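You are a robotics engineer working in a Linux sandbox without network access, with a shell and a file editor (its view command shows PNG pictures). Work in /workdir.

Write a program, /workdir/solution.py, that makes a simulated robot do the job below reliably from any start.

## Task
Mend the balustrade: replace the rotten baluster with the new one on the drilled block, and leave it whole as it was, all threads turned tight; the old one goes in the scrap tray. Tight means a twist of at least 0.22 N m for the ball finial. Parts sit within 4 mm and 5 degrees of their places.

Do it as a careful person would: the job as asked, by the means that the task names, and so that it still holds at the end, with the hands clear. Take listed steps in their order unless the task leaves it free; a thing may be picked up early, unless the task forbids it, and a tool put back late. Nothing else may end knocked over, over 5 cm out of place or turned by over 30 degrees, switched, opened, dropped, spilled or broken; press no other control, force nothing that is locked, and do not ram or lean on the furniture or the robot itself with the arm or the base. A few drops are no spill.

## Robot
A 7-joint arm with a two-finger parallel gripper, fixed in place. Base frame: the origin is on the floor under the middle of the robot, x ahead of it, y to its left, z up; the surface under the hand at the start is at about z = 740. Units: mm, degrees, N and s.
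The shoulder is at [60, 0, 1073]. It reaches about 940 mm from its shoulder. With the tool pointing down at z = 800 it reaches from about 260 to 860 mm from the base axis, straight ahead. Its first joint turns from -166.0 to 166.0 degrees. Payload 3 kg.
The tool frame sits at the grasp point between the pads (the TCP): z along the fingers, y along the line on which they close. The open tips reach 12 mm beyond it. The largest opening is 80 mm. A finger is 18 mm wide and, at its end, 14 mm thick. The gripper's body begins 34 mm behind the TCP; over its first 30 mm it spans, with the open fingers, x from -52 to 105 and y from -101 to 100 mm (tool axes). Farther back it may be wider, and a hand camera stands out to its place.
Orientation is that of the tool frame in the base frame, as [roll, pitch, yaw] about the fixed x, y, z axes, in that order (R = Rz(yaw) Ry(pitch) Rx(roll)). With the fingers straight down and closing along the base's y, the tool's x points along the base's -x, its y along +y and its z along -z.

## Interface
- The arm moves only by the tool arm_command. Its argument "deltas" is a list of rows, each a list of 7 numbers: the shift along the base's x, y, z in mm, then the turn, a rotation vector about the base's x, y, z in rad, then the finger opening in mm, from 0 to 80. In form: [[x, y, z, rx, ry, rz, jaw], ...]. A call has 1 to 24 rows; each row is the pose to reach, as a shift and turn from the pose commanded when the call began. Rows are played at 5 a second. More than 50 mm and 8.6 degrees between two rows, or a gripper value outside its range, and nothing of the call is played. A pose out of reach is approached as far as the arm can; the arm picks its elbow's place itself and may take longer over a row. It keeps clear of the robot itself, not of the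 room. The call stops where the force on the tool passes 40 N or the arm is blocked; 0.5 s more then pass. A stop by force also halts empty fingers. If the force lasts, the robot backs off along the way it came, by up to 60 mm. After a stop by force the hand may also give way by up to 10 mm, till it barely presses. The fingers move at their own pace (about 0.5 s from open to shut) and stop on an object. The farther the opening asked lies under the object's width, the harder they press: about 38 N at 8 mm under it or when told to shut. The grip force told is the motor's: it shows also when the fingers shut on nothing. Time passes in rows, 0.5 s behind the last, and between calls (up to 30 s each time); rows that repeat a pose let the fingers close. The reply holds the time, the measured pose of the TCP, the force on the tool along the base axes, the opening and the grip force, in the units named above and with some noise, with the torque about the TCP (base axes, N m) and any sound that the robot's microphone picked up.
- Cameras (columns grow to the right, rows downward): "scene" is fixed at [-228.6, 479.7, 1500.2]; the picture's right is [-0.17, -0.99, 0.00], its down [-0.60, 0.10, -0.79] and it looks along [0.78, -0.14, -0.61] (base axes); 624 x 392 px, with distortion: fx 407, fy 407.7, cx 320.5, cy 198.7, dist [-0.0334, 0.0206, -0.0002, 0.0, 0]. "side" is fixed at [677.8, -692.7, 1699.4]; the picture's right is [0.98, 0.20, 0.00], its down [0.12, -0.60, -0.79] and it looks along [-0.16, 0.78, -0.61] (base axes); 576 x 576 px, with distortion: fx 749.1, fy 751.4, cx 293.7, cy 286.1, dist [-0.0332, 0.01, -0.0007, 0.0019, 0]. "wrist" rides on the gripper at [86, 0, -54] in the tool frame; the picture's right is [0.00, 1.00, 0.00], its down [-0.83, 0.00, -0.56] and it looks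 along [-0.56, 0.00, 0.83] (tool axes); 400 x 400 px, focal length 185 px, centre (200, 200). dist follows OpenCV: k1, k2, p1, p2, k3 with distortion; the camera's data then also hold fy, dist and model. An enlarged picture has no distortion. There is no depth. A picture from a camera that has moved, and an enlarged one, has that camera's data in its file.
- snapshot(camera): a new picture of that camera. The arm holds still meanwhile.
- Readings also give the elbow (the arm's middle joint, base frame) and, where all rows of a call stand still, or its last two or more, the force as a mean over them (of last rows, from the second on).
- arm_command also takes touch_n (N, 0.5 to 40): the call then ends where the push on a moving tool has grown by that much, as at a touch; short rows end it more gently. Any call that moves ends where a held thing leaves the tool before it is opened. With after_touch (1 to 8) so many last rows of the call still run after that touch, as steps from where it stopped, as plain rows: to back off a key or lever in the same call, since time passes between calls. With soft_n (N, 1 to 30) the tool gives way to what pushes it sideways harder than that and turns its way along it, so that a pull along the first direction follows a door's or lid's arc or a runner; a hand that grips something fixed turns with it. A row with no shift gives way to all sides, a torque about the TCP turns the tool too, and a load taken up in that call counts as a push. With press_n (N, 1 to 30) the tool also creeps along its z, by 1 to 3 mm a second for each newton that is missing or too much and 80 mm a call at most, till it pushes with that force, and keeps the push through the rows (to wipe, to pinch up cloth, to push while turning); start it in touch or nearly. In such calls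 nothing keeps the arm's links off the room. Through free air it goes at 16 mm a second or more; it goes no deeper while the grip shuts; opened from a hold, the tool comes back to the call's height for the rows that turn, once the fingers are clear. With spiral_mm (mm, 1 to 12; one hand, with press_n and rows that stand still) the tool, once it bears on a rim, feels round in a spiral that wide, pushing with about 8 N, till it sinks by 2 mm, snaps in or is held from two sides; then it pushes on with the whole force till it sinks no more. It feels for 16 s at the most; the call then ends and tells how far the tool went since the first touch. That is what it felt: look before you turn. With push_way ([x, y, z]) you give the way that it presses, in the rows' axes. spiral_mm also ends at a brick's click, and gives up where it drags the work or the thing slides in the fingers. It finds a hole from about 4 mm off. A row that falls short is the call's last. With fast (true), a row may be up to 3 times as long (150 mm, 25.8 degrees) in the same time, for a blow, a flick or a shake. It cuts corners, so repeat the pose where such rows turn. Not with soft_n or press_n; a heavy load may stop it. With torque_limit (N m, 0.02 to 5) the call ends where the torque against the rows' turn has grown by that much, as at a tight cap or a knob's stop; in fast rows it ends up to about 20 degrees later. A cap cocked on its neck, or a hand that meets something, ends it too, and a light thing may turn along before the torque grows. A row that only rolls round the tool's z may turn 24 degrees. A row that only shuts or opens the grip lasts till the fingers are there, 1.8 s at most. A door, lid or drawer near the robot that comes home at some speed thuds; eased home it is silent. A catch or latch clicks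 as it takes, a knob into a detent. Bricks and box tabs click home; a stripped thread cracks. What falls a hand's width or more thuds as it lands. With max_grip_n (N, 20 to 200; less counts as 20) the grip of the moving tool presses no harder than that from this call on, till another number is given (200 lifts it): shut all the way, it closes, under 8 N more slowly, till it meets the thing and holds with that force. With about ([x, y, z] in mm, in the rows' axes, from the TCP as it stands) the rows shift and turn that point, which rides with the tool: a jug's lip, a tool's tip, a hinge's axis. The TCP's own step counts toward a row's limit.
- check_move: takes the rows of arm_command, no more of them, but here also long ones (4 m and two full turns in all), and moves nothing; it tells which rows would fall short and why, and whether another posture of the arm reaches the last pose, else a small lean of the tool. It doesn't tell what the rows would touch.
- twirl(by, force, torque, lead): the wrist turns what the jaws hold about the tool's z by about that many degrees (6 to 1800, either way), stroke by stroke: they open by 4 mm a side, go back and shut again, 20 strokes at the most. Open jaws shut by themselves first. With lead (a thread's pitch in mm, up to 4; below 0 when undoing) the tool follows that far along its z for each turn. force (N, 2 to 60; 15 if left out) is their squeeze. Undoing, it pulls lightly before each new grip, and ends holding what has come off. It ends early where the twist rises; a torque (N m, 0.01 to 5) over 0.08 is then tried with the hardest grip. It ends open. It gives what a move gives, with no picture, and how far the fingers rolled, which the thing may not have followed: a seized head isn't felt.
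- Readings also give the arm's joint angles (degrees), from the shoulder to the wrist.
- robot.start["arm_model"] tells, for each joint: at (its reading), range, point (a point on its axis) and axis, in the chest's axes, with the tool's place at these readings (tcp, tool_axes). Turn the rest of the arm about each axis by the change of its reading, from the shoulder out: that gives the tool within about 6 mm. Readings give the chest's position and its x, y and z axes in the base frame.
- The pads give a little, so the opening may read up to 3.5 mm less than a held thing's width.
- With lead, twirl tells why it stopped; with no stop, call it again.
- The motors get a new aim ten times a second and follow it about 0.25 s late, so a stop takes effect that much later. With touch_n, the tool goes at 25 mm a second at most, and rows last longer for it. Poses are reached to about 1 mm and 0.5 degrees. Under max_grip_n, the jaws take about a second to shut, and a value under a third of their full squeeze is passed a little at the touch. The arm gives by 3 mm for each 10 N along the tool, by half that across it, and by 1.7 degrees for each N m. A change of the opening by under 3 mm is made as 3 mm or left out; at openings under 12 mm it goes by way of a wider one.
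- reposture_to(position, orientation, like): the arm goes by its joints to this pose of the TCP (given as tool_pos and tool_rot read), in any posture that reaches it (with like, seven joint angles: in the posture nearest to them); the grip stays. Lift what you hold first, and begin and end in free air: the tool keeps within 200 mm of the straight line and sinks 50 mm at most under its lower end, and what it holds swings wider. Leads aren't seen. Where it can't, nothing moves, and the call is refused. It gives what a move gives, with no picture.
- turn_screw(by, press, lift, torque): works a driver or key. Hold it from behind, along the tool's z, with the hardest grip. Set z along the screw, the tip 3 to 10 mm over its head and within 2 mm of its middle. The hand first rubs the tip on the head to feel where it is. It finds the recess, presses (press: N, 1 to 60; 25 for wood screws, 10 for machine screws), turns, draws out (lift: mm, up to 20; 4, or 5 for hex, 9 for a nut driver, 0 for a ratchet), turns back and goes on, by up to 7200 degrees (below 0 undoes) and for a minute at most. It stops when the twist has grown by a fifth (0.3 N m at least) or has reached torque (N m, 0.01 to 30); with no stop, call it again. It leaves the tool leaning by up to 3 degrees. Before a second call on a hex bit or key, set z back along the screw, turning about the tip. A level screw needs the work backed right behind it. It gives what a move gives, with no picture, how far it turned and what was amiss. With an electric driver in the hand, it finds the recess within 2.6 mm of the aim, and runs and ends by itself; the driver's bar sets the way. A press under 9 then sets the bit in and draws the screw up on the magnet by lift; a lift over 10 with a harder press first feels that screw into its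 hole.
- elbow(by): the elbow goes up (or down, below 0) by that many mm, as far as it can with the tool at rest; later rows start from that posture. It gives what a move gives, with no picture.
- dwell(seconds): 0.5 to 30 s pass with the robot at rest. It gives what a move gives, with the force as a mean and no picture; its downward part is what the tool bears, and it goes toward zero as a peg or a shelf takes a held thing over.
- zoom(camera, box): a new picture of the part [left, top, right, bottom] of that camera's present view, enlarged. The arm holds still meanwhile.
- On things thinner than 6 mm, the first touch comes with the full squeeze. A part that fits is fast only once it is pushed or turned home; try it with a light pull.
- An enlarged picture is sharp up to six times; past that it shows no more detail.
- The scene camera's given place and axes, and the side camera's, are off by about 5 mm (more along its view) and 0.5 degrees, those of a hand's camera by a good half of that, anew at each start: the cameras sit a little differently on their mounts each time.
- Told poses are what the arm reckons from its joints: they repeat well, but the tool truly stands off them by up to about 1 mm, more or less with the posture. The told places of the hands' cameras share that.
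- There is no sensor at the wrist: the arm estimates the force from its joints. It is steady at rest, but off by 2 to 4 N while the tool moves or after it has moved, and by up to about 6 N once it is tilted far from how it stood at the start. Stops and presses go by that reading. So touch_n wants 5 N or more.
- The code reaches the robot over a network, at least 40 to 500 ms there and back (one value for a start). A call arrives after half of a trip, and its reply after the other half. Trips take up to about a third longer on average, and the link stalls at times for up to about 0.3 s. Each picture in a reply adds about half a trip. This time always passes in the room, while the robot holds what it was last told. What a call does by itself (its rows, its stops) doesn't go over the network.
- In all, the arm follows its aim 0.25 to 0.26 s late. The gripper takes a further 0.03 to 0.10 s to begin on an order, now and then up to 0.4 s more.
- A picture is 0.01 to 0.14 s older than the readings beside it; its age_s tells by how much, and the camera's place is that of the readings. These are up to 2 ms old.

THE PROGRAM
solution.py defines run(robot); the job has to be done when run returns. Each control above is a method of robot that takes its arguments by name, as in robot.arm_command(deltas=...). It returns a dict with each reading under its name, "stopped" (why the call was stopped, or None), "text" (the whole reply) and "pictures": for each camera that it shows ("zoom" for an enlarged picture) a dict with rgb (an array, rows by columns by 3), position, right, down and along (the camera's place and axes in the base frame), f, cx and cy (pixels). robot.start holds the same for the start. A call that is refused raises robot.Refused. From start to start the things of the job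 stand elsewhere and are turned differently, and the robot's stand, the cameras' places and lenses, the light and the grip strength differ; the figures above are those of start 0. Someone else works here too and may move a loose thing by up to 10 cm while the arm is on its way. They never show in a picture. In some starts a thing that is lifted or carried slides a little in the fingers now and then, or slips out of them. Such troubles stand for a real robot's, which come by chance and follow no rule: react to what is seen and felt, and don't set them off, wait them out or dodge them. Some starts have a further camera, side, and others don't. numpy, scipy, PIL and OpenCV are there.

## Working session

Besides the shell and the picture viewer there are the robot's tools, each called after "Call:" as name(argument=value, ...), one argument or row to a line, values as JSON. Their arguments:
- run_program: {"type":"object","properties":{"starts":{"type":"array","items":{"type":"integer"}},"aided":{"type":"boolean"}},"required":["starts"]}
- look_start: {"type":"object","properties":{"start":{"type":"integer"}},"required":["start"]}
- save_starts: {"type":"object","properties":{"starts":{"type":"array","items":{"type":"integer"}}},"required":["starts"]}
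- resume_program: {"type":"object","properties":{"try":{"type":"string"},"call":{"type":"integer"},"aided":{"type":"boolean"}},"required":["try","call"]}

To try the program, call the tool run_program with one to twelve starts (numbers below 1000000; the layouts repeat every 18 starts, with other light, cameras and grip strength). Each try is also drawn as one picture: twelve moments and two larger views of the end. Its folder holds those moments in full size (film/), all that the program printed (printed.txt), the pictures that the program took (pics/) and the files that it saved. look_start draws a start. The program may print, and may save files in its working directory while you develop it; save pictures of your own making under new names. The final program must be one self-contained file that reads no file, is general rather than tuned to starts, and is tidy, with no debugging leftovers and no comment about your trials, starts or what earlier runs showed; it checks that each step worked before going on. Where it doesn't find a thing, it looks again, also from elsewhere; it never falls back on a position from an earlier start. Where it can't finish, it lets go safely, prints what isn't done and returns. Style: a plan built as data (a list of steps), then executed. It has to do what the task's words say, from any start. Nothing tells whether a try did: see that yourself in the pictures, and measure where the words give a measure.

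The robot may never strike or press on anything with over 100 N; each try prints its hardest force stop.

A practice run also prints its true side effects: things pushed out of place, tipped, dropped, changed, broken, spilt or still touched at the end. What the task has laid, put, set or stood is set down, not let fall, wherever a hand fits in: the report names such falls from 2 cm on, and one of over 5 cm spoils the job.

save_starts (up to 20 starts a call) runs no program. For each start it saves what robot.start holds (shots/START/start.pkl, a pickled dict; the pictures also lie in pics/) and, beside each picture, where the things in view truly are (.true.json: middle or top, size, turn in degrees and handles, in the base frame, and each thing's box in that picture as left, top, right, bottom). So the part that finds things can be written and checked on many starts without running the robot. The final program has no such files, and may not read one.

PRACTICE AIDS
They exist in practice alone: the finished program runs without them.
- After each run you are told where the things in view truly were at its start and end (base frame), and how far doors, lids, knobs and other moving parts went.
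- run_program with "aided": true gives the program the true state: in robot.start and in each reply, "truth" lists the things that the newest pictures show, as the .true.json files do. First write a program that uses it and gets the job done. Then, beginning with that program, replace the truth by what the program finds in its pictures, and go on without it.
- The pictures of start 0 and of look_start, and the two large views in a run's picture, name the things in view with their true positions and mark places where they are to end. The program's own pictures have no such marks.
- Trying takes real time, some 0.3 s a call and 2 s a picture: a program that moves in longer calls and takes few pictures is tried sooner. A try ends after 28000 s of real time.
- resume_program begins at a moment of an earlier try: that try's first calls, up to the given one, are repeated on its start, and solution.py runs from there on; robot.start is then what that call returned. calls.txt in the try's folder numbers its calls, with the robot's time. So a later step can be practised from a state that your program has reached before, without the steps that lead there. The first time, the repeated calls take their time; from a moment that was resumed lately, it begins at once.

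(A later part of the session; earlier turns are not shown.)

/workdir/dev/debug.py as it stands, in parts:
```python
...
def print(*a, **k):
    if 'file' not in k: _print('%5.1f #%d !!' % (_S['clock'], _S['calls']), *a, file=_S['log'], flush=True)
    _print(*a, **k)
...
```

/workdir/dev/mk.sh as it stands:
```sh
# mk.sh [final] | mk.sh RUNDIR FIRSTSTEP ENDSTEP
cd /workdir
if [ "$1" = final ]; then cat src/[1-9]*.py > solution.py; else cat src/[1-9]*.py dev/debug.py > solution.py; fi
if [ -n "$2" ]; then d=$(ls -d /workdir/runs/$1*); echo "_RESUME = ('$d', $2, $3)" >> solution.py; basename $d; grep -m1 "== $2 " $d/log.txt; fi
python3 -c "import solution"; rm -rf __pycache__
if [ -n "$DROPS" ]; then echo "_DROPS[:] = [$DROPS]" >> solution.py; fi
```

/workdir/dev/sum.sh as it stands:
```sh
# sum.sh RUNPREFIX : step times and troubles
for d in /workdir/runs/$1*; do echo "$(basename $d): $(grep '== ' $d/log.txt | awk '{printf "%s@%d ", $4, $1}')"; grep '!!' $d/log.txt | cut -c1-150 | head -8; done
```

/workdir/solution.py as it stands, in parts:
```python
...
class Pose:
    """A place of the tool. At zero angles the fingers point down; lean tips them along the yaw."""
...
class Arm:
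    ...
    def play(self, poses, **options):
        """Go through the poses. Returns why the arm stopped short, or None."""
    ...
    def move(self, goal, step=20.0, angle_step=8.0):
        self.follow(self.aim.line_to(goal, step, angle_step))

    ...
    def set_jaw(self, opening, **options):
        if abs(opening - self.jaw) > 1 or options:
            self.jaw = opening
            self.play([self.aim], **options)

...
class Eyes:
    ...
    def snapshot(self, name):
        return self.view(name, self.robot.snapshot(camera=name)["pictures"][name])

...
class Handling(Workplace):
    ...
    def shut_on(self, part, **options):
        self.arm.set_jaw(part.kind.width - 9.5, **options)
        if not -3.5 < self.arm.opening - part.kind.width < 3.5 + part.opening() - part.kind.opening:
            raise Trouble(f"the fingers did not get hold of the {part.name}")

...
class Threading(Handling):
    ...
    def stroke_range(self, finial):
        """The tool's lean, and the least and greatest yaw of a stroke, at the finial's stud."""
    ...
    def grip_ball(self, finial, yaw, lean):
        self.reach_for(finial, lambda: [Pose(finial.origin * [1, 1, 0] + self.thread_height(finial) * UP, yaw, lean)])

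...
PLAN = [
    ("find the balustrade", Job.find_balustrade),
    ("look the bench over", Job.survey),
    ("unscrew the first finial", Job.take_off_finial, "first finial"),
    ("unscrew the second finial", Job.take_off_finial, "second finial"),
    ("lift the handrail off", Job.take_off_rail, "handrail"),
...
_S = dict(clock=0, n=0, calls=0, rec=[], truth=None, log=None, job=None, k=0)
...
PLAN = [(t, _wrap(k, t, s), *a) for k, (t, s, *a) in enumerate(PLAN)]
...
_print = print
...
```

Call:
run_program(
  starts=[108,109,110,111,112,113,114,115,116],
)

```text
start 108: the program ran to its end; ended at 768 s after 430 calls; force stops 0; side effects: none; picture: runs/045_start108/film.png
truly, at the start (base frame, mm): balustrade sill middle [675.0, 327.0, 846.0], turned -48.0 degrees; baluster middle [621.0, 387.0, 841.0], turned -48.0 degrees; baluster middle [727.0, 102.0, 829.0], turned -20.0 degrees; baluster middle [693.0, 307.0, 841.0], turned -48.0 degrees; baluster middle [730.0, 267.0, 841.0], turned -48.0 degrees; drilled rail middle [675.0, 327.0, 913.0], turned -48.0 degrees; handrail middle [675.0, 327.0, 931.0], turned -48.0 degrees; ball finial middle [585.0, 427.0, 965.0], turned -48.0 degrees; ball finial middle [766.0, 227.0, 965.0], turned -48.0 degrees; rotten baluster middle [657.0, 347.0, 841.0], turned -48.0 degrees; scrap tray top [324.0, 536.0, 744.0], turned -45.0 degrees
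truly, at the end (base frame, mm): balustrade sill middle [677.0, 329.0, 846.0], turned -48.0 degrees; baluster middle [622.0, 388.0, 841.0], turned -48.0 degrees; baluster middle [658.0, 348.0, 841.0], turned -45.0 degrees; baluster middle [695.0, 309.0, 841.0], turned -47.0 degrees; baluster middle [731.0, 269.0, 841.0], turned -48.0 degrees; drilled rail middle [676.0, 328.0, 913.0], turned -48.0 degrees; handrail middle [676.0, 328.0, 931.0], turned -48.0 degrees; ball finial middle [586.0, 428.0, 965.0], turned 177.0 degrees; ball finial middle [768.0, 229.0, 965.0], turned 39.0 degrees; rotten baluster middle [322.0, 531.0, 757.0], turned -45.0 degrees; scrap tray top [324.0, 537.0, 744.0], turned -45.0 degrees
The second finial is tight at 0.59 N m.
The first finial is tight at 0.39 N m.
The balustrade is mended.

start 109: the program ran to its end; ended at 465 s after 206 calls; force stops 0; side effects: none; picture: runs/045_start109/film.png
truly, at the start (base frame, mm): balustrade sill middle [782.0, 310.0, 846.0], turned -61.0 degrees; baluster middle [743.0, 381.0, 841.0], turned -61.0 degrees; baluster middle [522.0, 147.0, 829.0], turned -54.0 degrees; baluster middle [796.0, 286.0, 841.0], turned -61.0 degrees; baluster middle [822.0, 239.0, 841.0], turned -61.0 degrees; drilled rail middle [782.0, 310.0, 913.0], turned -61.0 degrees; handrail middle [782.0, 310.0, 931.0], turned -61.0 degrees; ball finial middle [716.0, 428.0, 965.0], turned -61.0 degrees; ball finial middle [849.0, 192.0, 965.0], turned -61.0 degrees; rotten baluster middle [769.0, 333.0, 841.0], turned -61.0 degrees; scrap tray top [452.0, 442.0, 744.0], turned -26.0 degrees
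truly, at the end (base frame, mm): balustrade sill middle [854.0, 426.0, 846.0], turned -1.0 degrees; baluster middle [773.0, 427.0, 841.0], turned -2.0 degrees; baluster middle [522.0, 147.0, 829.0], turned -54.0 degrees; baluster middle [881.0, 425.0, 841.0], turned -2.0 degrees; baluster middle [935.0, 424.0, 841.0], turned -2.0 degrees; drilled rail middle [855.0, 426.0, 913.0], turned -1.0 degrees; handrail middle [855.0, 426.0, 931.0], turned -1.0 degrees; ball finial middle [299.0, 510.0, 763.0], turned -20.0 degrees; ball finial middle [692.0, -35.0, 763.0], turned 141.0 degrees; rotten baluster middle [827.0, 426.0, 841.0], turned -2.0 degrees; scrap tray top [452.0, 442.0, 744.0], turned -26.0 degrees; drilled block middle [522.0, 147.0, 752.0], turned -54.0 degrees
lift the handrail off: the handrail is out of reach
lift the handrail off: the handrail is out of reach
lift the handrail off: the handrail is out of reach
lift the handrail off: the handrail is out of reach
Not done: lift the handrail off; lift the drilled rail off; find the rotten baluster; lay the rotten baluster in the tray; put the new baluster in; put the drilled rail back; put the handrail back; screw the second finial tight; screw the first finial tight; set the balustrade straight; check the balustrade; stand clear

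start 110: the program ran to its end; ended at 945 s after 502 calls; force stops 0; side effects: none; picture: runs/045_start110/film.png
truly, at the start (base frame, mm): balustrade sill middle [727.0, 185.0, 846.0], turned -24.0 degrees; baluster middle [653.0, 217.0, 841.0], turned -24.0 degrees; baluster middle [599.0, 42.0, 829.0], turned -67.0 degrees; baluster middle [752.0, 174.0, 841.0], turned -24.0 degrees; baluster middle [802.0, 152.0, 841.0], turned -24.0 degrees; drilled rail middle [727.0, 185.0, 913.0], turned -24.0 degrees; handrail middle [727.0, 185.0, 931.0], turned -24.0 degrees; ball finial middle [604.0, 239.0, 965.0], turned -24.0 degrees; ball finial middle [851.0, 131.0, 965.0], turned -24.0 degrees; rotten baluster middle [703.0, 195.0, 841.0], turned -24.0 degrees; scrap tray top [359.0, 430.0, 744.0], turned -45.0 degrees
truly, at the end (base frame, mm): balustrade sill middle [728.0, 184.0, 846.0], turned -23.0 degrees; baluster middle [654.0, 216.0, 841.0], turned -23.0 degrees; baluster middle [703.0, 194.0, 841.0], turned 55.0 degrees; baluster middle [753.0, 173.0, 841.0], turned -23.0 degrees; baluster middle [802.0, 152.0, 841.0], turned -23.0 degrees; drilled rail middle [728.0, 184.0, 913.0], turned -23.0 degrees; handrail middle [728.0, 184.0, 931.0], turned -23.0 degrees; ball finial middle [604.0, 237.0, 965.0], turned 74.0 degrees; ball finial middle [852.0, 130.0, 965.0], turned -19.0 degrees; rotten baluster middle [357.0, 431.0, 757.0], turned 135.0 degrees; scrap tray top [359.0, 430.0, 744.0], turned -45.0 degrees
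The second finial is tight at 0.54 N m.
The first finial is tight at 0.52 N m.
The balustrade is mended.

start 111: the program ran to its end; ended at 763 s after 438 calls; force stops 0; side effects: none; picture: runs/045_start111/film.png
truly, at the start (base frame, mm): balustrade sill middle [466.0, 552.0, 846.0], turned -32.0 degrees; baluster middle [398.0, 595.0, 841.0], turned -32.0 degrees; baluster middle [246.0, 515.0, 829.0], turned -65.0 degrees; baluster middle [489.0, 538.0, 841.0], turned -32.0 degrees; baluster middle [535.0, 509.0, 841.0], turned -32.0 degrees; drilled rail middle [466.0, 552.0, 913.0], turned -32.0 degrees; handrail middle [466.0, 552.0, 931.0], turned -32.0 degrees; ball finial middle [352.0, 623.0, 965.0], turned -32.0 degrees; ball finial middle [581.0, 481.0, 965.0], turned -32.0 degrees; rotten baluster middle [444.0, 566.0, 841.0], turned -32.0 degrees; scrap tray top [79.0, 720.0, 744.0], turned 138.0 degrees; cramp wedge middle [458.0, 218.0, 752.0], turned 45.0 degrees; cramp wedge middle [557.0, 317.0, 752.0], turned 45.0 degrees; frame stile middle [571.0, 218.0, 755.0], turned -135.0 degrees
truly, at the end (base frame, mm): balustrade sill middle [467.0, 552.0, 846.0], turned -32.0 degrees; baluster middle [398.0, 595.0, 841.0], turned -32.0 degrees; baluster middle [444.0, 566.0, 841.0], turned -48.0 degrees; baluster middle [489.0, 538.0, 841.0], turned -32.0 degrees; baluster middle [535.0, 509.0, 841.0], turned -32.0 degrees; drilled rail middle [467.0, 553.0, 913.0], turned -32.0 degrees; handrail middle [467.0, 552.0, 931.0], turned -32.0 degrees; ball finial middle [352.0, 624.0, 965.0], turned 27.0 degrees; ball finial middle [581.0, 481.0, 965.0], turned 44.0 degrees; rotten baluster middle [78.0, 716.0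, 757.0], turned 137.0 degrees; scrap tray top [79.0, 720.0, 744.0], turned 138.0 degrees
The second finial is tight at 0.45 N m.
The first finial is tight at 0.54 N m.
The balustrade is mended.

start 112: the program ran to its end; ended at 865 s after 427 calls; force stops 0; side effects: none; picture: runs/045_start112/film.png
truly, at the start (base frame, mm): balustrade sill middle [582.0, -368.0, 846.0], turned -81.0 degrees; baluster middle [570.0, -288.0, 841.0], turned -81.0 degrees; baluster middle [380.0, -298.0, 829.0], turned -53.0 degrees; baluster middle [586.0, -395.0, 841.0], turned -81.0 degrees; baluster middle [594.0, -448.0, 841.0], turned -81.0 degrees; drilled rail middle [582.0, -368.0, 913.0], turned -81.0 degrees; handrail middle [582.0, -368.0, 931.0], turned -81.0 degrees; ball finial middle [562.0, -235.0, 965.0], turned -81.0 degrees; ball finial middle [602.0, -502.0, 965.0], turned -81.0 degrees; rotten baluster middle [578.0, -342.0, 841.0], turned -81.0 degrees; scrap tray top [458.0, 150.0, 744.0], turned -90.0 degrees; leaflet middle [761.0, 94.0, 873.0], turned -77.0 degrees
truly, at the end (base frame, mm): balustrade sill middle [583.0, -370.0, 846.0], turned -81.0 degrees; baluster middle [571.0, -290.0, 841.0], turned -81.0 degrees; baluster middle [579.0, -343.0, 841.0], turned 59.0 degrees; baluster middle [587.0, -396.0, 841.0], turned -81.0 degrees; baluster middle [595.0, -450.0, 841.0], turned -81.0 degrees; drilled rail middle [583.0, -370.0, 913.0], turned -81.0 degrees; handrail middle [583.0, -369.0, 931.0], turned -81.0 degrees; ball finial middle [563.0, -236.0, 965.0], turned -153.0 degrees; ball finial middle [603.0, -503.0, 965.0], turned -61.0 degrees; rotten baluster middle [465.0, 151.0, 757.0], turned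 -89.0 degrees; scrap tray top [458.0, 150.0, 744.0], turned -90.0 degrees; drilled block middle [380.0, -298.0, 752.0], turned -53.0 degrees
The second finial is tight at 0.29 N m.
The first finial is tight at 0.52 N m.
The balustrade is mended.

start 113: the program ran to its end; ended at 988 s after 453 calls; force stops 0; side effects: none; picture: runs/045_start113/film.png
truly, at the start (base frame, mm): balustrade sill middle [584.0, 348.0, 846.0], turned -28.0 degrees; baluster middle [512.0, 386.0, 841.0], turned -28.0 degrees; baluster middle [409.0, 222.0, 829.0], turned -10.0 degrees; baluster middle [607.0, 335.0, 841.0], turned -28.0 degrees; baluster middle [655.0, 310.0, 841.0], turned -28.0 degrees; drilled rail middle [584.0, 348.0, 913.0], turned -28.0 degrees; handrail middle [584.0, 348.0, 931.0], turned -28.0 degrees; ball finial middle [464.0, 411.0, 965.0], turned -28.0 degrees; ball finial middle [703.0, 285.0, 965.0], turned -28.0 degrees; rotten baluster middle [560.0, 361.0, 841.0], turned -28.0 degrees; scrap tray top [41.0, 677.0, 744.0], turned -45.0 degrees
truly, at the end (base frame, mm): balustrade sill middle [583.0, 347.0, 846.0], turned -28.0 degrees; baluster middle [511.0, 385.0, 841.0], turned -28.0 degrees; baluster middle [559.0, 360.0, 841.0], turned 80.0 degrees; baluster middle [607.0, 335.0, 841.0], turned -28.0 degrees; baluster middle [655.0, 310.0, 841.0], turned -28.0 degrees; drilled rail middle [582.0, 348.0, 913.0], turned -28.0 degrees; handrail middle [584.0, 347.0, 931.0], turned -28.0 degrees; ball finial middle [464.0, 410.0, 965.0], turned 138.0 degrees; ball finial middle [703.0, 285.0, 965.0], turned -174.0 degrees; rotten baluster middle [34.0, 671.0, 757.0], turned 136.0 degrees; scrap tray top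 [41.0, 678.0, 744.0], turned -45.0 degrees; drilled block middle [409.0, 222.0, 752.0], turned -10.0 degrees
The second finial is tight at 0.58 N m.
The first finial is tight at 0.56 N m.
The balustrade is mended.

start 114: the program ran to its end; ended at 986 s after 509 calls; force stops 0; side effects: none; picture: runs/045_start114/film.png
truly, at the start (base frame, mm): balustrade sill middle [692.0, 330.0, 846.0], turned -16.0 degrees; baluster middle [614.0, 352.0, 841.0], turned -16.0 degrees; baluster middle [505.0, 138.0, 829.0], turned -71.0 degrees; baluster middle [718.0, 322.0, 841.0], turned -16.0 degrees; baluster middle [770.0, 307.0, 841.0], turned -16.0 degrees; drilled rail middle [692.0, 330.0, 913.0], turned -16.0 degrees; handrail middle [692.0, 330.0, 931.0], turned -16.0 degrees; ball finial middle [563.0, 367.0, 965.0], turned -16.0 degrees; ball finial middle [822.0, 292.0, 965.0], turned -16.0 degrees; rotten baluster middle [666.0, 337.0, 841.0], turned -16.0 degrees; scrap tray top [253.0, 536.0, 744.0], turned -45.0 degrees
truly, at the end (base frame, mm): balustrade sill middle [692.0, 330.0, 846.0], turned -16.0 degrees; baluster middle [615.0, 353.0, 841.0], turned -16.0 degrees; baluster middle [666.0, 338.0, 841.0], turned 45.0 degrees; baluster middle [718.0, 323.0, 841.0], turned -16.0 degrees; baluster middle [770.0, 308.0, 841.0], turned -16.0 degrees; drilled rail middle [693.0, 330.0, 913.0], turned -16.0 degrees; handrail middle [693.0, 330.0, 931.0], turned -16.0 degrees; ball finial middle [563.0, 368.0, 965.0], turned -57.0 degrees; ball finial middle [822.0, 293.0, 965.0], turned -46.0 degrees; rotten baluster middle [252.0, 536.0, 757.0], turned -45.0 degrees; scrap tray top [254.0, 537.0, 744.0], turned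 -45.0 degrees; drilled block middle [505.0, 138.0, 752.0], turned -71.0 degrees
The second finial is tight at 0.50 N m.
The first finial is tight at 0.52 N m.
The balustrade is mended.

start 115: the program ran to its end; ended at 956 s after 543 calls; force stops 0; side effects: none; picture: runs/045_start115/film.png
truly, at the start (base frame, mm): balustrade sill middle [600.0, 488.0, 846.0], turned -70.0 degrees; baluster middle [572.0, 565.0, 841.0], turned -70.0 degrees; baluster middle [358.0, 276.0, 829.0], turned -29.0 degrees; baluster middle [609.0, 463.0, 841.0], turned -70.0 degrees; baluster middle [627.0, 412.0, 841.0], turned -70.0 degrees; drilled rail middle [600.0, 488.0, 913.0], turned -70.0 degrees; handrail middle [600.0, 488.0, 931.0], turned -70.0 degrees; ball finial middle [554.0, 616.0, 965.0], turned -70.0 degrees; ball finial middle [645.0, 361.0, 965.0], turned -70.0 degrees; rotten baluster middle [591.0, 514.0, 841.0], turned -70.0 degrees; scrap tray top [41.0, 677.0, 744.0], turned -45.0 degrees; drilled block middle [358.0, 276.0, 752.0], turned -29.0 degrees
truly, at the end (base frame, mm): balustrade sill middle [600.0, 488.0, 846.0], turned -70.0 degrees; baluster middle [572.0, 564.0, 841.0], turned -70.0 degrees; baluster middle [591.0, 513.0, 841.0], turned -62.0 degrees; baluster middle [609.0, 462.0, 841.0], turned -70.0 degrees; baluster middle [628.0, 412.0, 841.0], turned -70.0 degrees; drilled rail middle [600.0, 487.0, 913.0], turned -70.0 degrees; handrail middle [599.0, 489.0, 931.0], turned -70.0 degrees; ball finial middle [554.0, 615.0, 965.0], turned 137.0 degrees; ball finial middle [646.0, 361.0, 965.0], turned 8.0 degrees; rotten baluster middle [31.0, 670.0, 757.0], turned -45.0 degrees; scrap tray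 top [41.0, 678.0, 744.0], turned -45.0 degrees; drilled block middle [358.0, 276.0, 752.0], turned -29.0 degrees
The second finial is tight at 0.54 N m.
The first finial is tight at 0.54 N m.
The balustrade is mended.

start 116: the program ran to its end; ended at 937 s after 502 calls; force stops 0; side effects: none; picture: runs/045_start116/film.png
truly, at the start (base frame, mm): balustrade sill middle [715.0, 324.0, 846.0], turned -88.0 degrees; baluster middle [713.0, 405.0, 841.0], turned -88.0 degrees; baluster middle [533.0, 134.0, 829.0], turned -11.0 degrees; baluster middle [716.0, 297.0, 841.0], turned -88.0 degrees; baluster middle [718.0, 243.0, 841.0], turned -88.0 degrees; drilled rail middle [715.0, 324.0, 913.0], turned -88.0 degrees; handrail middle [715.0, 324.0, 931.0], turned -88.0 degrees; ball finial middle [711.0, 459.0, 965.0], turned -88.0 degrees; ball finial middle [720.0, 189.0, 965.0], turned -88.0 degrees; rotten baluster middle [715.0, 351.0, 841.0], turned -88.0 degrees; scrap tray top [253.0, 536.0, 744.0], turned -45.0 degrees; drilled block middle [533.0, 134.0, 752.0], turned -11.0 degrees
truly, at the end (base frame, mm): balustrade sill middle [715.0, 325.0, 846.0], turned -88.0 degrees; baluster middle [713.0, 406.0, 841.0], turned -88.0 degrees; baluster middle [714.0, 352.0, 841.0], turned 100.0 degrees; baluster middle [716.0, 298.0, 841.0], turned -89.0 degrees; baluster middle [718.0, 244.0, 841.0], turned -88.0 degrees; drilled rail middle [715.0, 324.0, 913.0], turned -88.0 degrees; handrail middle [715.0, 324.0, 931.0], turned -88.0 degrees; ball finial middle [711.0, 460.0, 965.0], turned 168.0 degrees; ball finial middle [719.0, 190.0, 965.0], turned -161.0 degrees; rotten baluster middle [247.0, 533.0, 757.0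], turned -45.0 degrees; scrap tray top [254.0, 536.0, 744.0], turned -45.0 degrees; drilled block middle [533.0, 134.0, 752.0], turned -11.0 degrees
The second finial is tight at 0.52 N m.
The first finial is tight at 0.59 N m.
The balustrade is mended.
```

```bash
cd /workdir; sh dev/sum.sh 045; d=runs/045_start109; awk '/== 3 /{f=1} /== 4 /{f=0} f' $d/log.txt | grep -v 'search<' | sed -E 's/ +/ /g; s/\[ /[/g' | cut -c1-190 | head -70
```

```text
045_start108: 0@0 1@18 2@32 3@142 4@259 5@290 6@321 7@326 8@362 9@396 10@433 11@475 12@610 13@736 14@758 15@764 
608.8 #330 !! The second finial is tight at 0.59 N m.
734.8 #405 !! The first finial is tight at 0.39 N m.
767.9 #430 !! The balustrade is mended.
045_start109: 0@0 1@19 2@33 3@244 4@452 4@459 4@459 4@459 
459.1 #199 !! lift the handrail off: the handrail is out of reach
459.1 #201 !! lift the handrail off: the handrail is out of reach
459.1 #203 !! lift the handrail off: the handrail is out of reach
459.1 #205 !! lift the handrail off: the handrail is out of reach
465.0 #206 !! Not done: lift the handrail off; lift the drilled rail off; find the rotten baluster; lay the rotten baluster in the tray; put the new b
045_start110: 0@0 1@19 2@29 3@241 4@352 5@384 6@414 7@420 8@463 9@501 10@540 11@572 12@696 13@915 14@936 15@942 
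695.2 #368 !! The second finial is tight at 0.54 N m.
914.1 #477 !! The first finial is tight at 0.52 N m.
945.3 #502 !! The balustrade is mended.
045_start111: 0@0 1@18 2@32 3@141 4@258 5@292 6@323 7@327 8@363 9@396 10@436 11@475 12@609 13@731 14@754 15@760 
607.8 #336 !! The second finial is tight at 0.45 N m.
730.1 #413 !! The first finial is tight at 0.54 N m.
763.4 #438 !! The balustrade is mended.
045_start112: 0@0 1@20 2@35 3@165 4@283 5@319 6@359 7@363 8@407 9@447 10@487 11@533 12@680 13@822 14@854 15@861 
678.5 #325 !! The second finial is tight at 0.29 N m.
821.0 #400 !! The first finial is tight at 0.52 N m.
865.0 #427 !! The balustrade is mended.
045_start113: 0@0 1@20 2@39 3@181 4@322 5@361 6@402 7@409 8@459 9@507 10@558 11@603 12@789 13@945 14@974 15@983 
787.9 #356 !! The second finial is tight at 0.58 N m.
944.1 #428 !! The first finial is tight at 0.56 N m.
987.8 #453 !! The balustrade is mended.
045_start114: 0@0 1@20 2@34 3@145 4@359 5@392 6@428 7@432 8@469 9@510 10@544 11@582 12@814 13@950 14@976 15@982 
813.5 #410 !! The second finial is tight at 0.50 N m.
949.5 #484 !! The first finial is tight at 0.52 N m.
986.3 #509 !! The balustrade is mended.
045_start115: 0@0 1@18 2@34 3@149 4@339 5@375 6@405 7@412 8@448 9@481 10@516 11@552 12@766 13@926 14@947 15@953 
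765.2 #411 !! The second finial is tight at 0.54 N m.
925.4 #518 !! The first finial is tight at 0.54 N m.
956.2 #543 !! The balustrade is mended.
045_start116: 0@0 1@18 2@31 3@143 4@340 5@371 6@403 7@410 8@447 9@488 10@526 11@562 12@773 13@906 14@928 15@933 
772.2 #402 !! The second finial is tight at 0.52 N m.
905.5 #477 !! The first finial is tight at 0.59 N m.
937.1 #502 !! The balustrade is mended.
244.3 #111 == 3 unscrew the second finial
244.3 #111 choose reach_for 16 [-47.1 10. 0. ]
249.5 #112 hop<travel<reach_for 22 [707. 431.9 1032.9] F [0.2 -0.3 -0.3] Tz -0.04 w 51.8 J 26 50 19 49 -25 82 90 sw -19
249.5 #113 fit5 confirm<locate v14 sill 8 0.91 [786.6 309.6 738.9] yaw 118.8 tilt 0.1 d [1.3 0.4 -0.1] 
249.5 #113 fit6 confirm<locate v14 second finial 1 0.95 [720.9 427.9 970. ] yaw 118.8 tilt 0.1 d [-0.4 0.1 0.5] 
250.7 #114 hop<reach_for<grip_ball 2 [715.8 433.3 1010.4] F [-0.8 0.1 1. ] Tz -0.1 w 51.8 J 27 54 18 46 -25 81 89 sw -19
253.5 #115 reach_for<grip_ball<unscrew 9 {'touch_n': 8} [720.8 428.5 968.9] F [1. -0.5 -0.3] Tz -0.18 w 51.8 J 26 54 18 51 -25 75 90 sw -18
253.5 #116 fit7 confirm<reach_for v15 second finial 1 0.92 [720.1 428.1 969.7] yaw 118.8 tilt 0.4 d [-0.7 0.2 -0.2] 
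254.5 #117 move<reach_for<grip_ball 1 [719.8 428.4 969. ] F [0.8 -0.6 0.1] Tz -0.14 w 51.8 J 25 54 18 52 -25 75 90 sw -18
255.4 #118 shut_on<unscrew<take_off_finial 1 {'max_grip_n': 200} [719.8 428.1 969.1] F [-0.7 -2. 0. ] Tz -0.12 w 32.9 J 25 54 18 52 -25 75 90 sw -18
260.0 #119 unscrew<take_off_finial<f 20 [718.7 429.1 969.4] F [-4.9 0.4 0.5] Tz -0.13 w 32.9 J 6 62 50 52 -34 76 -69 sw -47
261.8 #120 unscrew<take_off_finial<f 1 [718.7 429.2 969.5] F [0. 0.3 0.4] Tz 0.05 w 51.8 J 6 62 50 53 -34 76 -69 sw -47
266.4 #121 unscrew<take_off_finial<f 20 [720.7 427.9 970.1] F [0.2 -0.5 1. ] Tz -0.13 w 51.8 J 26 54 17 52 -24 75 90 sw -17
267.4 #122 shut_on<unscrew<take_off_finial 1 {'max_grip_n': 200} [719.3 428.3 969.9] F [-2. -0.5 0.4] Tz -0.18 w 32.9 J 26 54 17 52 -24 75 90 sw -17
271.9 #123 unscrew<take_off_finial<f 20 [719. 429. 972.1] F [-5.8 -2.8 3.5] Tz -0.33 w 32.5 J 7 61 48 53 -32 75 -69 sw -46
273.7 #124 unscrew<take_off_finial<f 1 [718.9 428.8 972. ] F [0.5 0.1 0.5] Tz 0.1 w 51.5 J 7 61 48 53 -32 75 -69 sw -45
278.3 #125 unscrew<take_off_finial<f 20 [719.4 428.5 970.5] F [1.6 1.1 1.3] Tz -0.19 w 51.5 J 27 53 15 52 -23 74 89 sw -16
279.6 #126 shut_on<unscrew<take_off_finial 1 {'max_grip_n': 200} [719.4 429. 970. ] F [-0.8 1.4 1.2] Tz -0.15 w 32.2 J 27 53 15 52 -23 74 89 sw -15
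284.2 #127 unscrew<take_off_finial<f 20 [719.9 428.9 970.3] F [-3. 0.1 0. ] Tz 0.16 w 33.2 J 8 60 45 52 -30 75 -71 sw -43
285.6 #128 unscrew<take_off_finial<f 1 [719.9 428.9 970.4] F [1.3 1.1 0.6] Tz 0.16 w 52.4 J 8 60 45 52 -30 75 -71 sw -43
290.3 #129 unscrew<take_off_finial<f 20 [720.1 428.6 970.6] F [1.4 1.5 0.3] Tz -0.01 w 52.4 J 28 53 12 52 -20 74 89 sw -13
291.2 #130 shut_on<unscrew<take_off_finial 1 {'max_grip_n': 200} [720. 428.2 970.4] F [2.1 2.9 -0.3] Tz -0.05 w 33.8 J 28 53 12 52 -20 74 89 sw -13
295.8 #131 unscrew<take_off_finial<f 20 [720.1 428.6 970.8] F [-2.2 0.9 0.6] Tz 0.15 w 33.8 J 9 60 43 52 -27 75 -71 sw -41
297.0 #132 unscrew<take_off_finial<f 1 [720.1 428.6 971. ] F [1. 0.4 0.3] Tz 0.06 w 51.8 J 9 59 43 52 -27 75 -71 sw -41
301.6 #133 unscrew<take_off_finial<f 20 [720. 427.8 971.8] F [0. 1.3 1.3] Tz -0.17 w 51.8 J 29 53 11 53 -19 74 88 sw -11
302.5 #134 shut_on<unscrew<take_off_finial 1 {'max_grip_n': 200} [720. 427.8 971.9] F [0.4 1.2 1.2] Tz -0.28 w 33.8 J 29 53 11 52 -19 74 88 sw -11
307.1 #135 unscrew<take_off_finial<f 20 [719.7 428.3 972.3] F [-4.5 0.3 1.1] Tz -0.04 w 33.8 J 10 59 42 52 -26 75 -72 sw -39
308.5 #136 unscrew<take_off_finial<f 1 [719.7 428.2 972.3] F [-0.7 0.3 1. ] Tz 0.0 w 51.8 J 9 59 42 52 -26 75 -72 sw -39
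313.1 #137 unscrew<take_off_finial<f 20 [719.7 428.9 972.8] F [-0.4 1.2 0.2] Tz -0.05 w 51.8 J 30 53 9 52 -18 74 88 sw -10
314.0 #138 shut_on<unscrew<take_off_finial 1 {'max_grip_n': 200} [720.1 427.8 972. ] F [-0.9 0.2 -0.1] Tz 0.03 w 32.9 J 30 53 9 52 -18 74 88 sw -10
318.7 #139 unscrew<take_off_finial<f 20 [719.6 428.3 972.6] F [-5.9 1.2 2.5] Tz 0.17 w 32.9 J 10 58 41 52 -25 74 -72 sw -38
320.1 #140 unscrew<take_off_finial<f 1 [719.6 428.3 972.6] F [-0.8 1.5 1.5] Tz 0.23 w 51.8 J 10 58 41 52 -25 74 -72 sw -38
324.6 #141 unscrew<take_off_finial<f 20 [720.1 427.9 973.5] F [1.6 -0.6 1.3] Tz 0.09 w 51.8 J 32 52 5 53 -15 73 87 sw -7
325.6 #142 shut_on<unscrew<take_off_finial 1 {'max_grip_n': 200} [719.9 428.1 973.7] F [-1. -2.2 4.2] Tz 0.06 w 33.2 J 32 53 5 52 -15 74 87 sw -7
330.2 #143 unscrew<take_off_finial<f 20 [719.6 428.6 974.1] F [1.6 2.2 2.7] Tz 0.14 w 33.2 J 11 58 39 52 -23 74 -72 sw -36
331.1 #144 unscrew<take_off_finial<f 1 [720.6 427.4 973.3] F [-0.3 0.2 0.5] Tz 0.0 w 52.1 J 11 58 39 52 -23 74 -73 sw -36
335.7 #145 unscrew<take_off_finial<f 20 [719.9 428.3 973.4] F [-0.3 -0.6 -0.3] Tz 0.02 w 52.1 J 32 52 6 52 -15 73 87 sw -7
336.7 #146 shut_on<unscrew<take_off_finial 1 {'max_grip_n': 200} [719.7 428.1 973.3] F [-1.1 -1.7 0.2] Tz -0.08 w 33.5 J 32 52 6 52 -15 73 87 sw -7
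341.3 #147 unscrew<take_off_finial<f 20 [719.4 427.8 973.8] F [-4. 1.8 -0.4] Tz -0.09 w 33.5 J 11 58 39 53 -23 74 -73 sw -36
342.3 #148 unscrew<take_off_finial<f 1 [720.5 427.7 973.7] F [0.5 2.6 -0.3] Tz 0.09 w 51.5 J 11 58 39 52 -23 74 -73 sw -36
346.9 #149 unscrew<take_off_finial<f 20 [720.2 428.6 974.1] F [0.3 0.4 -0.4] Tz -0.09 w 51.5 J 32 53 6 51 -15 74 87 sw -7
347.9 #150 shut_on<unscrew<take_off_finial 1 {'max_grip_n': 200} [719.5 428.5 973.8] F [-3. 0.4 0.1] Tz -0.15 w 33.5 J 32 53 6 52 -15 74 87 sw -7
352.4 #151 unscrew<take_off_finial<f 20 [719.6 428.2 974.3] F [-4.9 -1. 0.5] Tz 0.06 w 33.2 J 11 58 39 52 -23 75 -73 sw -36
353.8 #152 unscrew<take_off_finial<f 1 [719.8 428.4 974.5] F [0. 0.5 0.3] Tz 0.03 w 52.4 J 11 58 39 52 -23 75 -73 sw -36
358.5 #153 unscrew<take_off_finial<f 20 [720. 428.1 975. ] F [0.4 0.2 0.6] Tz -0.05 w 52.4 J 33 52 4 53 -13 73 86 sw -5
359.5 #154 shut_on<unscrew<take_off_finial 1 {'max_grip_n': 200} [720.1 428. 974.4] F [-0.2 0.2 -0.5] Tz -0.22 w 34.1 J 33 52 4 53 -13 73 86 sw -5
364.0 #155 unscrew<take_off_finial<f 20 [719.2 428.8 974.9] F [-4.8 2.1 -0.6] Tz 0.01 w 34.1 J 12 57 37 52 -22 75 -73 sw -34
365.4 #156 unscrew<take_off_finial<f 1 [719.2 428.8 975. ] F [-1.5 0.5 -0.7] Tz 0.13 w 52.1 J 12 57 37 52 -22 75 -73 sw -34
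370.0 #157 unscrew<take_off_finial<f 20 [720.4 427.6 975.2] F [-0.6 0.7 0.2] Tz 0.03 w 52.1 J 33 52 2 52 -12 73 86 sw -3
370.9 #158 shut_on<unscrew<take_off_finial 1 {'max_grip_n': 200} [720.1 427.4 975.5] F [-2.4 -1.4 0.2] Tz -0.14 w 32.9 J 33 52 2 53 -12 73 86 sw -4
375.5 #159 unscrew<take_off_finial<f 20 [719. 428.4 975.7] F [-3.4 1.6 1.7] Tz -0.02 w 32.9 J 12 57 36 52 -20 74 -74 sw -33
376.5 #160 unscrew<take_off_finial<f 1 [720.6 427.6 975.6] F [0.3 -0.2 0.6] Tz 0.05 w 51.8 J 12 57 36 52 -20 75 -74 sw -33
381.0 #161 unscrew<take_off_finial<f 20 [720.2 428. 975.9] F [-0.3 -0.1 -0.4] Tz -0.06 w 51.8 J 33 52 3 52 -12 73 86 sw -4
382.0 #162 shut_on<unscrew<take_off_finial 1 {'max_grip_n': 200} [719.7 427.6 974.8] F [-2.6 -1.8 -0.2] Tz 0.02 w 33.2 J 33 52 3 53 -12 73 86 sw -4
386.6 #163 unscrew<take_off_finial<f 20 [719.3 428.3 975.5] F [-2.7 0.2 -0.6] Tz 0.07 w 33.2 J 12 57 36 52 -21 75 -73 sw -33
387.5 #164 unscrew<take_off_finial<f 1 [720.2 428. 976.4] F [0.1 0.6 -1.1] Tz 0.15 w 52.1 J 12 57 36 51 -21 75 -73 sw -33
392.1 #165 unscrew<take_off_finial<f 20 [719.9 428. 976.5] F [-2. 0.9 0.1] Tz 0.0 w 52.1 J 33 52 3 52 -13 73 86 sw -5
393.1 #166 shut_on<unscrew<take_off_finial 1 {'max_grip_n': 200} [719.7 427.5 976.7] F [-3.2 -0.6 0.3] Tz -0.03 w 33.5 J 33 52 3 52 -13 74 86 sw -5
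397.6 #167 unscrew<take_off_finial<f 20 [719.2 427.9 977. ] F [-6.9 -0.4 1.8] Tz 0.01 w 33.5 J 12 57 37 53 -21 74 -73 sw -34
399.0 #168 unscrew<take_off_finial<f 1 [719.1 427.9 976.9] F [0.7 0.4 0.3] Tz 0.11 w 52.4 J 12 57 37 53 -21 74 -74 sw -33
403.6 #169 unscrew<take_off_finial<f 20 [720.5 428. 976.8] F [-1.2 -0.4 0.3] Tz 0.02 w 52.4 J 34 52 1 52 -12 73 85 sw -3
404.6 #170 shut_on<unscrew<take_off_finial 1 {'max_grip_n': 200} [720. 427.8 976.4] F [-3.2 -1.6 -0.5] Tz -0.16 w 33.5 J 34 52 1 52 -12 73 85 sw -3
409.1 #171 unscrew<take_off_finial<f 20 [719.1 428.4 977. ] F [-4.2 0.2 -1.2] Tz 0.0 w 33.5 J 12 57 35 52 -20 74 -74 sw -32
410.7 #172 unscrew<take_off_finial<f 1 [719. 428.4 977.1] F [0.5 0.7 -1.7] Tz 0.05 w 51.5 J 12 57 35 52 -20 74 -74 sw -32
415.3 #173 unscrew<take_off_finial<f 20 [720.1 428.1 977.6] F [-0.1 -0.4 0.4] Tz 0.0 w 51.5 J 34 52 0 52 -11 73 85 sw -2
416.2 #174 shut_on<unscrew<take_off_finial 1 {'max_grip_n': 200} [719.8 427.9 976.8] F [-2.6 -1.6 0. ] Tz -0.15 w 33.8 J 34 52 0 53 -11 73 85 sw -2
420.8 #175 unscrew<take_off_finial<f 20 [719.3 428. 977.2] F [-6. 0.2 0.9] Tz 0.1 w 33.8 J 13 57 34 52 -19 75 -74 sw -31
421.6 #176 move<comes_away<unscrew 1 [719.4 427.9 977.2] F [-4.9 0.9 -3.9] Tz 0.1 w 33.8 J 13 57 34 52 -19 75 -74 sw -31
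422.4 #177 move<comes_away<unscrew 1 [719.4 427.9 977.2] F [-5.4 0.8 0.8] Tz 0.08 w 33.8 J 13 57 34 52 -19 75 -74 sw -31
423.8 #178 unscrew<take_off_finial<f 1 [719.5 427.8 977.2] F [-0.3 0.3 0.3] Tz -0.01 w 51.8 J 13 57 34 52 -19 74 -74 sw -31
```

View /workdir/runs/045_start109/film.png

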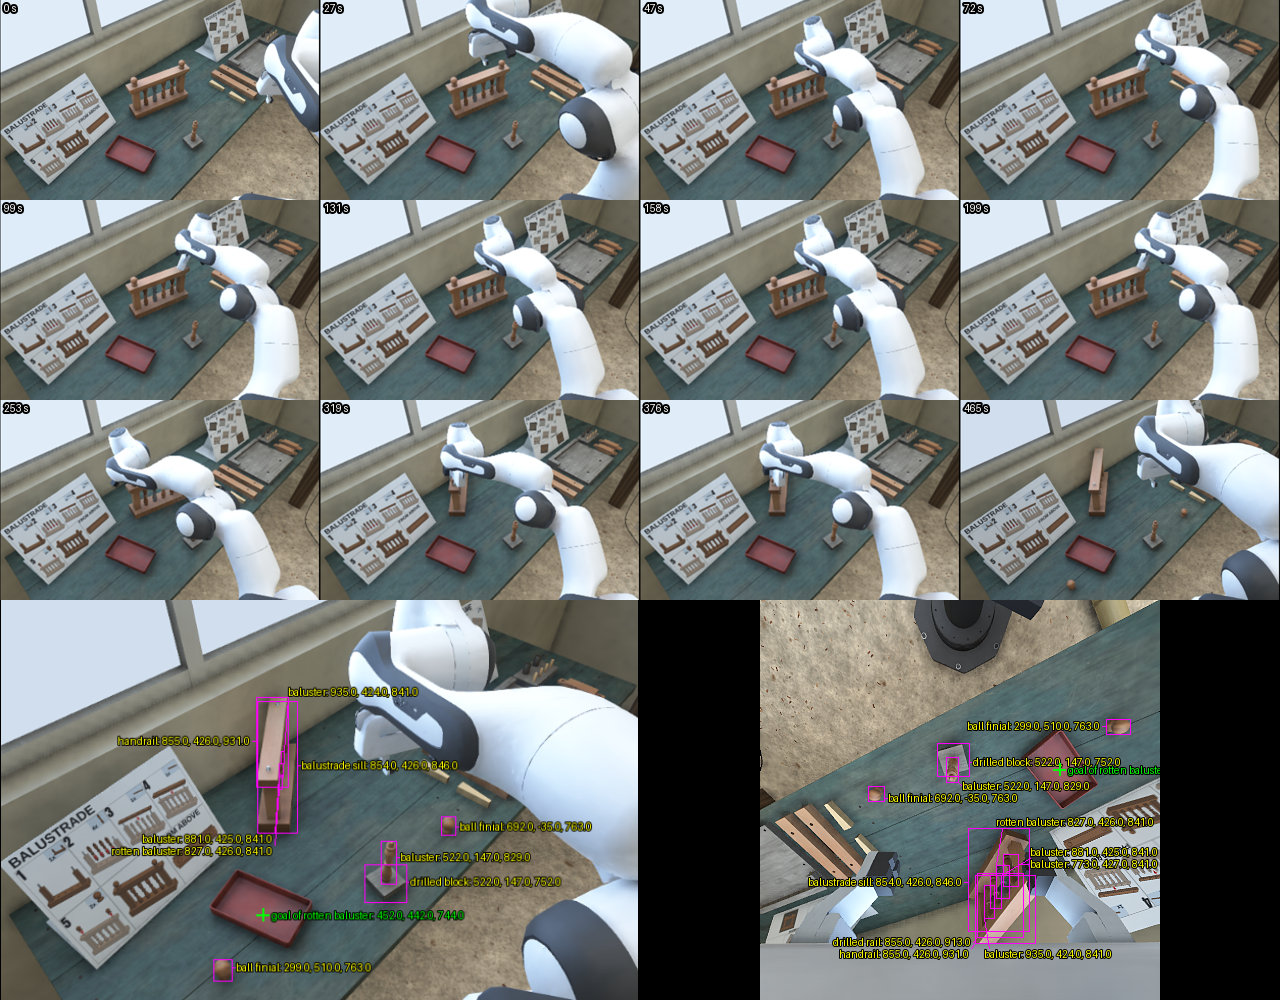

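```bash
cd /workdir && cat > dev/x_loose.py <<'EOF'

def _exp(job):
    arm, finial = job.arm, job.parts['second finial']
    lean, low, high = job.stroke_range(finial)
    job.grip_ball(finial, low + 30, lean)
    def state(tag):
        job.eyes.snapshot('scene')
        t = [t for t in _S['truth'] if 'sill' in t['name'] or 'finial' in t['name']]
        _print(tag, 'yaw %.0f z %.1f' % (arm.tool.yaw, arm.tool.position[2]), 'F', arm.force, 'Tz', arm.twist, 'w', arm.opening, [(x['yaw'], x.get('tilt')) for x in t])
    state('idle')
    for press in _PRESSES:
        job.shut_on(finial, max_grip_n=200)
        opts = dict(press_n=press, push_way=[0, 0, -1]) if press else {}
        start = arm.aim
        if press:
            _print(arm.play([arm.aim] * 5, **opts)); arm.aim = arm.tool; state('pressed %d' % press)
        for k in range(4):
            s = arm.play([Pose(arm.aim.position, arm.aim.yaw + 4, lean)], **opts)
            if press: arm.aim = Pose(arm.tool.position, arm.aim.yaw, lean)
            state('  p%d %s' % (press, s))
        arm.move(Pose(start.position, arm.aim.yaw, lean))
        if not press:
            arm.move(start); state('back')
        arm.set_jaw(52); arm.move(start); state('open')
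PLAN[3] = ('exp', _exp)
EOF
sh dev/mk.sh 045_start109 3 4; cat dev/x_loose.py >> solution.py; echo "_PRESSES = (0, 25)" >> solution.py
grep -h 'tighten<' runs/045_start11[12]/log.txt | awk '{for(i=1;i<=NF;i++) if($i=="Tz") printf "%s ", $(i+1); if ($0 ~ /w 5[0-9]/) printf "| "}'; echo
```

```text
045_start109
244.3 #111 == 3 unscrew the second finial
0.09 0.02 -0.06 | 0.03 | 0.02 0.06 0.09 | -0.05 | 0.06 0.06 0.06 | 0.07 | 0.13 0.15 0.2 | -0.01 | -0.02 -0.12 -0.07 | -0.07 | -0.07 -0.06 -0.01 | -0.04 | 0.01 -0.1 -0.05 0.17 0.03 0.04 -0.02 0.06 -0.03 0.01 -0.18 -0.16 0.2 0.13 0.28 0.35 0.3 0.46 0.24 | 0.08 | -0.04 0.45 -0.06 | 0.05 0.09 0.05 | 0.09 | 0.01 -0.01 -0.03 | 0.09 | 0.07 -0.06 -0.08 | 0.05 | 0.14 -0.12 0.0 | 0.01 | 0.02 -0.07 -0.02 | 0.04 | -0.03 0.0 0.02 | 0.14 | 0.23 -0.07 -0.18 -0.22 -0.02 0.11 0.05 0.0 -0.04 0.03 0.0 0.45 0.27 0.39 0.57 0.61 0.02 | -0.01 -0.01 0.05 | -0.01 | 0.05 0.02 -0.04 | -0.08 | -0.1 0.0 0.04 | -0.01 | 0.06 -0.02 0.07 | -0.06 | 0.06 -0.07 -0.04 | 0.06 | 0.13 -0.03 0.03 | -0.04 | -0.08 0.12 -0.05 0.06 -0.05 -0.04 0.07 0.12 0.02 0.02 0.06 0.02 0.3 0.41 0.32 0.45 0.36 0.23 0.0 | -0.03 -0.06 0.03 | 0.05 | -0.03 0.02 0.0 | -0.01 | -0.11 -0.02 -0.01 | 0.06 | 0.06 0.17 0.12 | 0.03 | 0.01 0.18 0.15 | 0.01 | 0.08 0.06 0.11 | 0.0 | 0.01 0.09 -0.06 -0.01 0.03 0.09 -0.01 0.13 -0.03 0.11 0.1 0.01 0.42 -0.01 0.19 0.61 0.56 -0.05 | 
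```

Call:
resume_program(
  try="045_start109",
  call=111,
  aided=true,
)

```text
start 109: the program ran to its end; ended at 309 s after 80 calls; force stops 0; side effects: none; picture: runs/046_start109/film.png
truly, at the start (base frame, mm): balustrade sill middle [782.0, 310.0, 846.0], turned -61.0 degrees; baluster middle [743.0, 381.0, 841.0], turned -61.0 degrees; baluster middle [522.0, 147.0, 829.0], turned -54.0 degrees; baluster middle [796.0, 286.0, 841.0], turned -61.0 degrees; baluster middle [822.0, 239.0, 841.0], turned -61.0 degrees; drilled rail middle [782.0, 310.0, 913.0], turned -61.0 degrees; handrail middle [782.0, 310.0, 931.0], turned -61.0 degrees; ball finial middle [716.0, 428.0, 965.0], turned -61.0 degrees; ball finial middle [849.0, 192.0, 965.0], turned -61.0 degrees; rotten baluster middle [769.0, 333.0, 841.0], turned -61.0 degrees; scrap tray top [452.0, 442.0, 744.0], turned -26.0 degrees
truly, at the end (base frame, mm): balustrade sill middle [784.0, 310.0, 846.0], turned -61.0 degrees; baluster middle [745.0, 382.0, 841.0], turned -61.0 degrees; baluster middle [522.0, 147.0, 829.0], turned -54.0 degrees; baluster middle [797.0, 287.0, 841.0], turned -61.0 degrees; baluster middle [823.0, 240.0, 841.0], turned -61.0 degrees; drilled rail middle [784.0, 310.0, 913.0], turned -62.0 degrees; handrail middle [784.0, 311.0, 931.0], turned -62.0 degrees; ball finial middle [719.0, 429.0, 965.0], turned -31.0 degrees; ball finial middle [692.0, -35.0, 763.0], turned 141.0 degrees; rotten baluster middle [771.0, 334.0, 841.0], turned -61.0 degrees; scrap tray top [452.0, 442.0, 744.0], turned -26.0 degrees
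.4 -0.9  0.4] Tz -0.04 w 51.8 [(-61.0, 0), (-61.0, 0), (141.0, 0)]
  p0 None yaw -13 z 968.4 F [ 0.6 -1.   0.3] Tz -0.03 w 32.9 [(-61.0, 0), (-58.0, 0), (141.0, 0)]
  p0 None yaw -9 z 968.4 F [ 1.2 -0.6  0.1] Tz -0.08 w 32.9 [(-61.0, 0), (-54.0, 0), (141.0, 0)]
  p0 None yaw -5 z 968.4 F [ 1.   0.1 -0.1] Tz -0.14 w 32.9 [(-61.0, 0), (-50.0, 0), (141.0, 0)]
  p0 None yaw -1 z 968.4 F [ 1.8  1.8 -1. ] Tz -0.11 w 32.9 [(-61.0, 0), (-45.0, 0), (141.0, 0)]
back yaw -17 z 968.4 F [-1.5  0.9 -0.1] Tz 0.24 w 32.9 [(-61.0, 0), (-61.0, 0), (141.0, 0)]
open yaw -17 z 968.4 F [-1.8  1.3 -0.6] Tz 0.1 w 51.8 [(-61.0, 0), (-61.0, 0), (141.0, 0)]
None
pressed 25 yaw -17 z 968.4 F [-6.  -2.5 24.3] Tz 0.17 w 32.9 [(-61.0, 0), (-61.0, 0), (141.0, 0)]
  p25 None yaw -14 z 968.2 F [-6.7 -4.5 24.8] Tz -0.34 w 32.9 [(-61.0, 0), (-58.0, 0), (141.0, 0)]
  p25 None yaw -9 z 968.1 F [-4.8 -3.5 24.1] Tz -0.27 w 32.9 [(-61.0, 0), (-54.0, 0), (141.0, 0)]
  p25 None yaw -6 z 968.1 F [-5.4 -5.2 24.3] Tz -0.23 w 32.9 [(-61.0, 0), (-50.0, 0), (141.0, 0)]
  p25 None yaw -1 z 968.1 F [-3.3  0.7 23.3] Tz -0.18 w 32.9 [(-61.0, 0), (-46.0, 0), (141.0, 0)]
exp: the arm was stopped (the pose was not reached)
exp: the arm was stopped (the pose was not reached)
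idle yaw -17 z 968.5 F [1.4 0.1 0.5] Tz -0.09 w 51.8 [(-61.0, 0), (-46.0, 0), (141.0, 0)]
  p0 None yaw -13 z 968.1 F [ 0.4 -0.3 -0.8] Tz -0.05 w 34.1 [(-61.0, 0), (-43.0, 0), (141.0, 0)]
  p0 None yaw -9 z 968.1 F [ 0.8 -0.1  0.8] Tz 0.1 w 34.1 [(-61.0, 0), (-39.0, 0), (141.0, 0)]
  p0 None yaw -5 z 968.1 F [0.  0.2 1.3] Tz -0.02 w 34.1 [(-61.0, 0), (-35.0, 0), (141.0, 0)]
  p0 None yaw -1 z 968.1 F [0.8 2.6 1.1] Tz -0.03 w 34.1 [(-61.0, 0), (-31.0, 0), (141.0, 0)]
back yaw -17 z 968.1 F [1.4 1.9 0.2] Tz 0.04 w 34.1 [(-61.0, 0), (-46.0, 0), (141.0, 0)]
open yaw -17 z 968.1 F [1.  1.5 0.2] Tz 0.05 w 52.1 [(-61.0, 0), (-46.0, 0), (141.0, 0)]
None
pressed 25 yaw -17 z 968.1 F [-3.5 -1.9 24.4] Tz 0.02 w 34.1 [(-61.0, 0), (-46.0, 0), (141.0, 0)]
  p25 None yaw -13 z 968.0 F [-4.5 -3.4 24.2] Tz -0.05 w 34.1 [(-61.0, 0), (-43.0, 0), (141.0, 0)]
  p25 None yaw -9 z 968.1 F [-5.7 -5.2 24. ] Tz 0.03 w 34.1 [(-61.0, 0), (-39.0, 0), (141.0, 0)]
  p25 None yaw -5 z 968.0 F [-5.9 -3.9 26.4] Tz -0.09 w 34.1 [(-61.0, 0), (-35.0, 0), (141.0, 0)]
  p25 None yaw -1 z 968.1 F [-5.3 -5.1 26.4] Tz 0.01 w 34.1 [(-61.0, 0), (-31.0, 0), (141.0, 0)]
exp: the arm was stopped (the pose was not reached)
exp: the arm was stopped (the pose was not reached)
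Not done: exp
```

```bash
cd /workdir && cat > solution.py <<'EOF'
def run(robot):
    r = robot.snapshot(camera="wrist")
    robot.snapshot(camera="scene")
    print([(t['name'], t.get('centre'), t['yaw'], t.get('tilt')) for t in r['truth'] if 'sill' in t['name'] or 'finial' in t['name']])
EOF
sed -n '117,128p' runs/045_start109/calls.txt
```

```text
117 254.5 s arm_command
118 255.4 s arm_command
119 260.0 s arm_command
120 261.8 s arm_command
121 266.4 s arm_command
122 267.4 s arm_command
123 271.9 s arm_command
124 273.7 s arm_command
125 278.3 s arm_command
126 279.6 s arm_command
127 284.2 s arm_command
128 285.6 s arm_command
```

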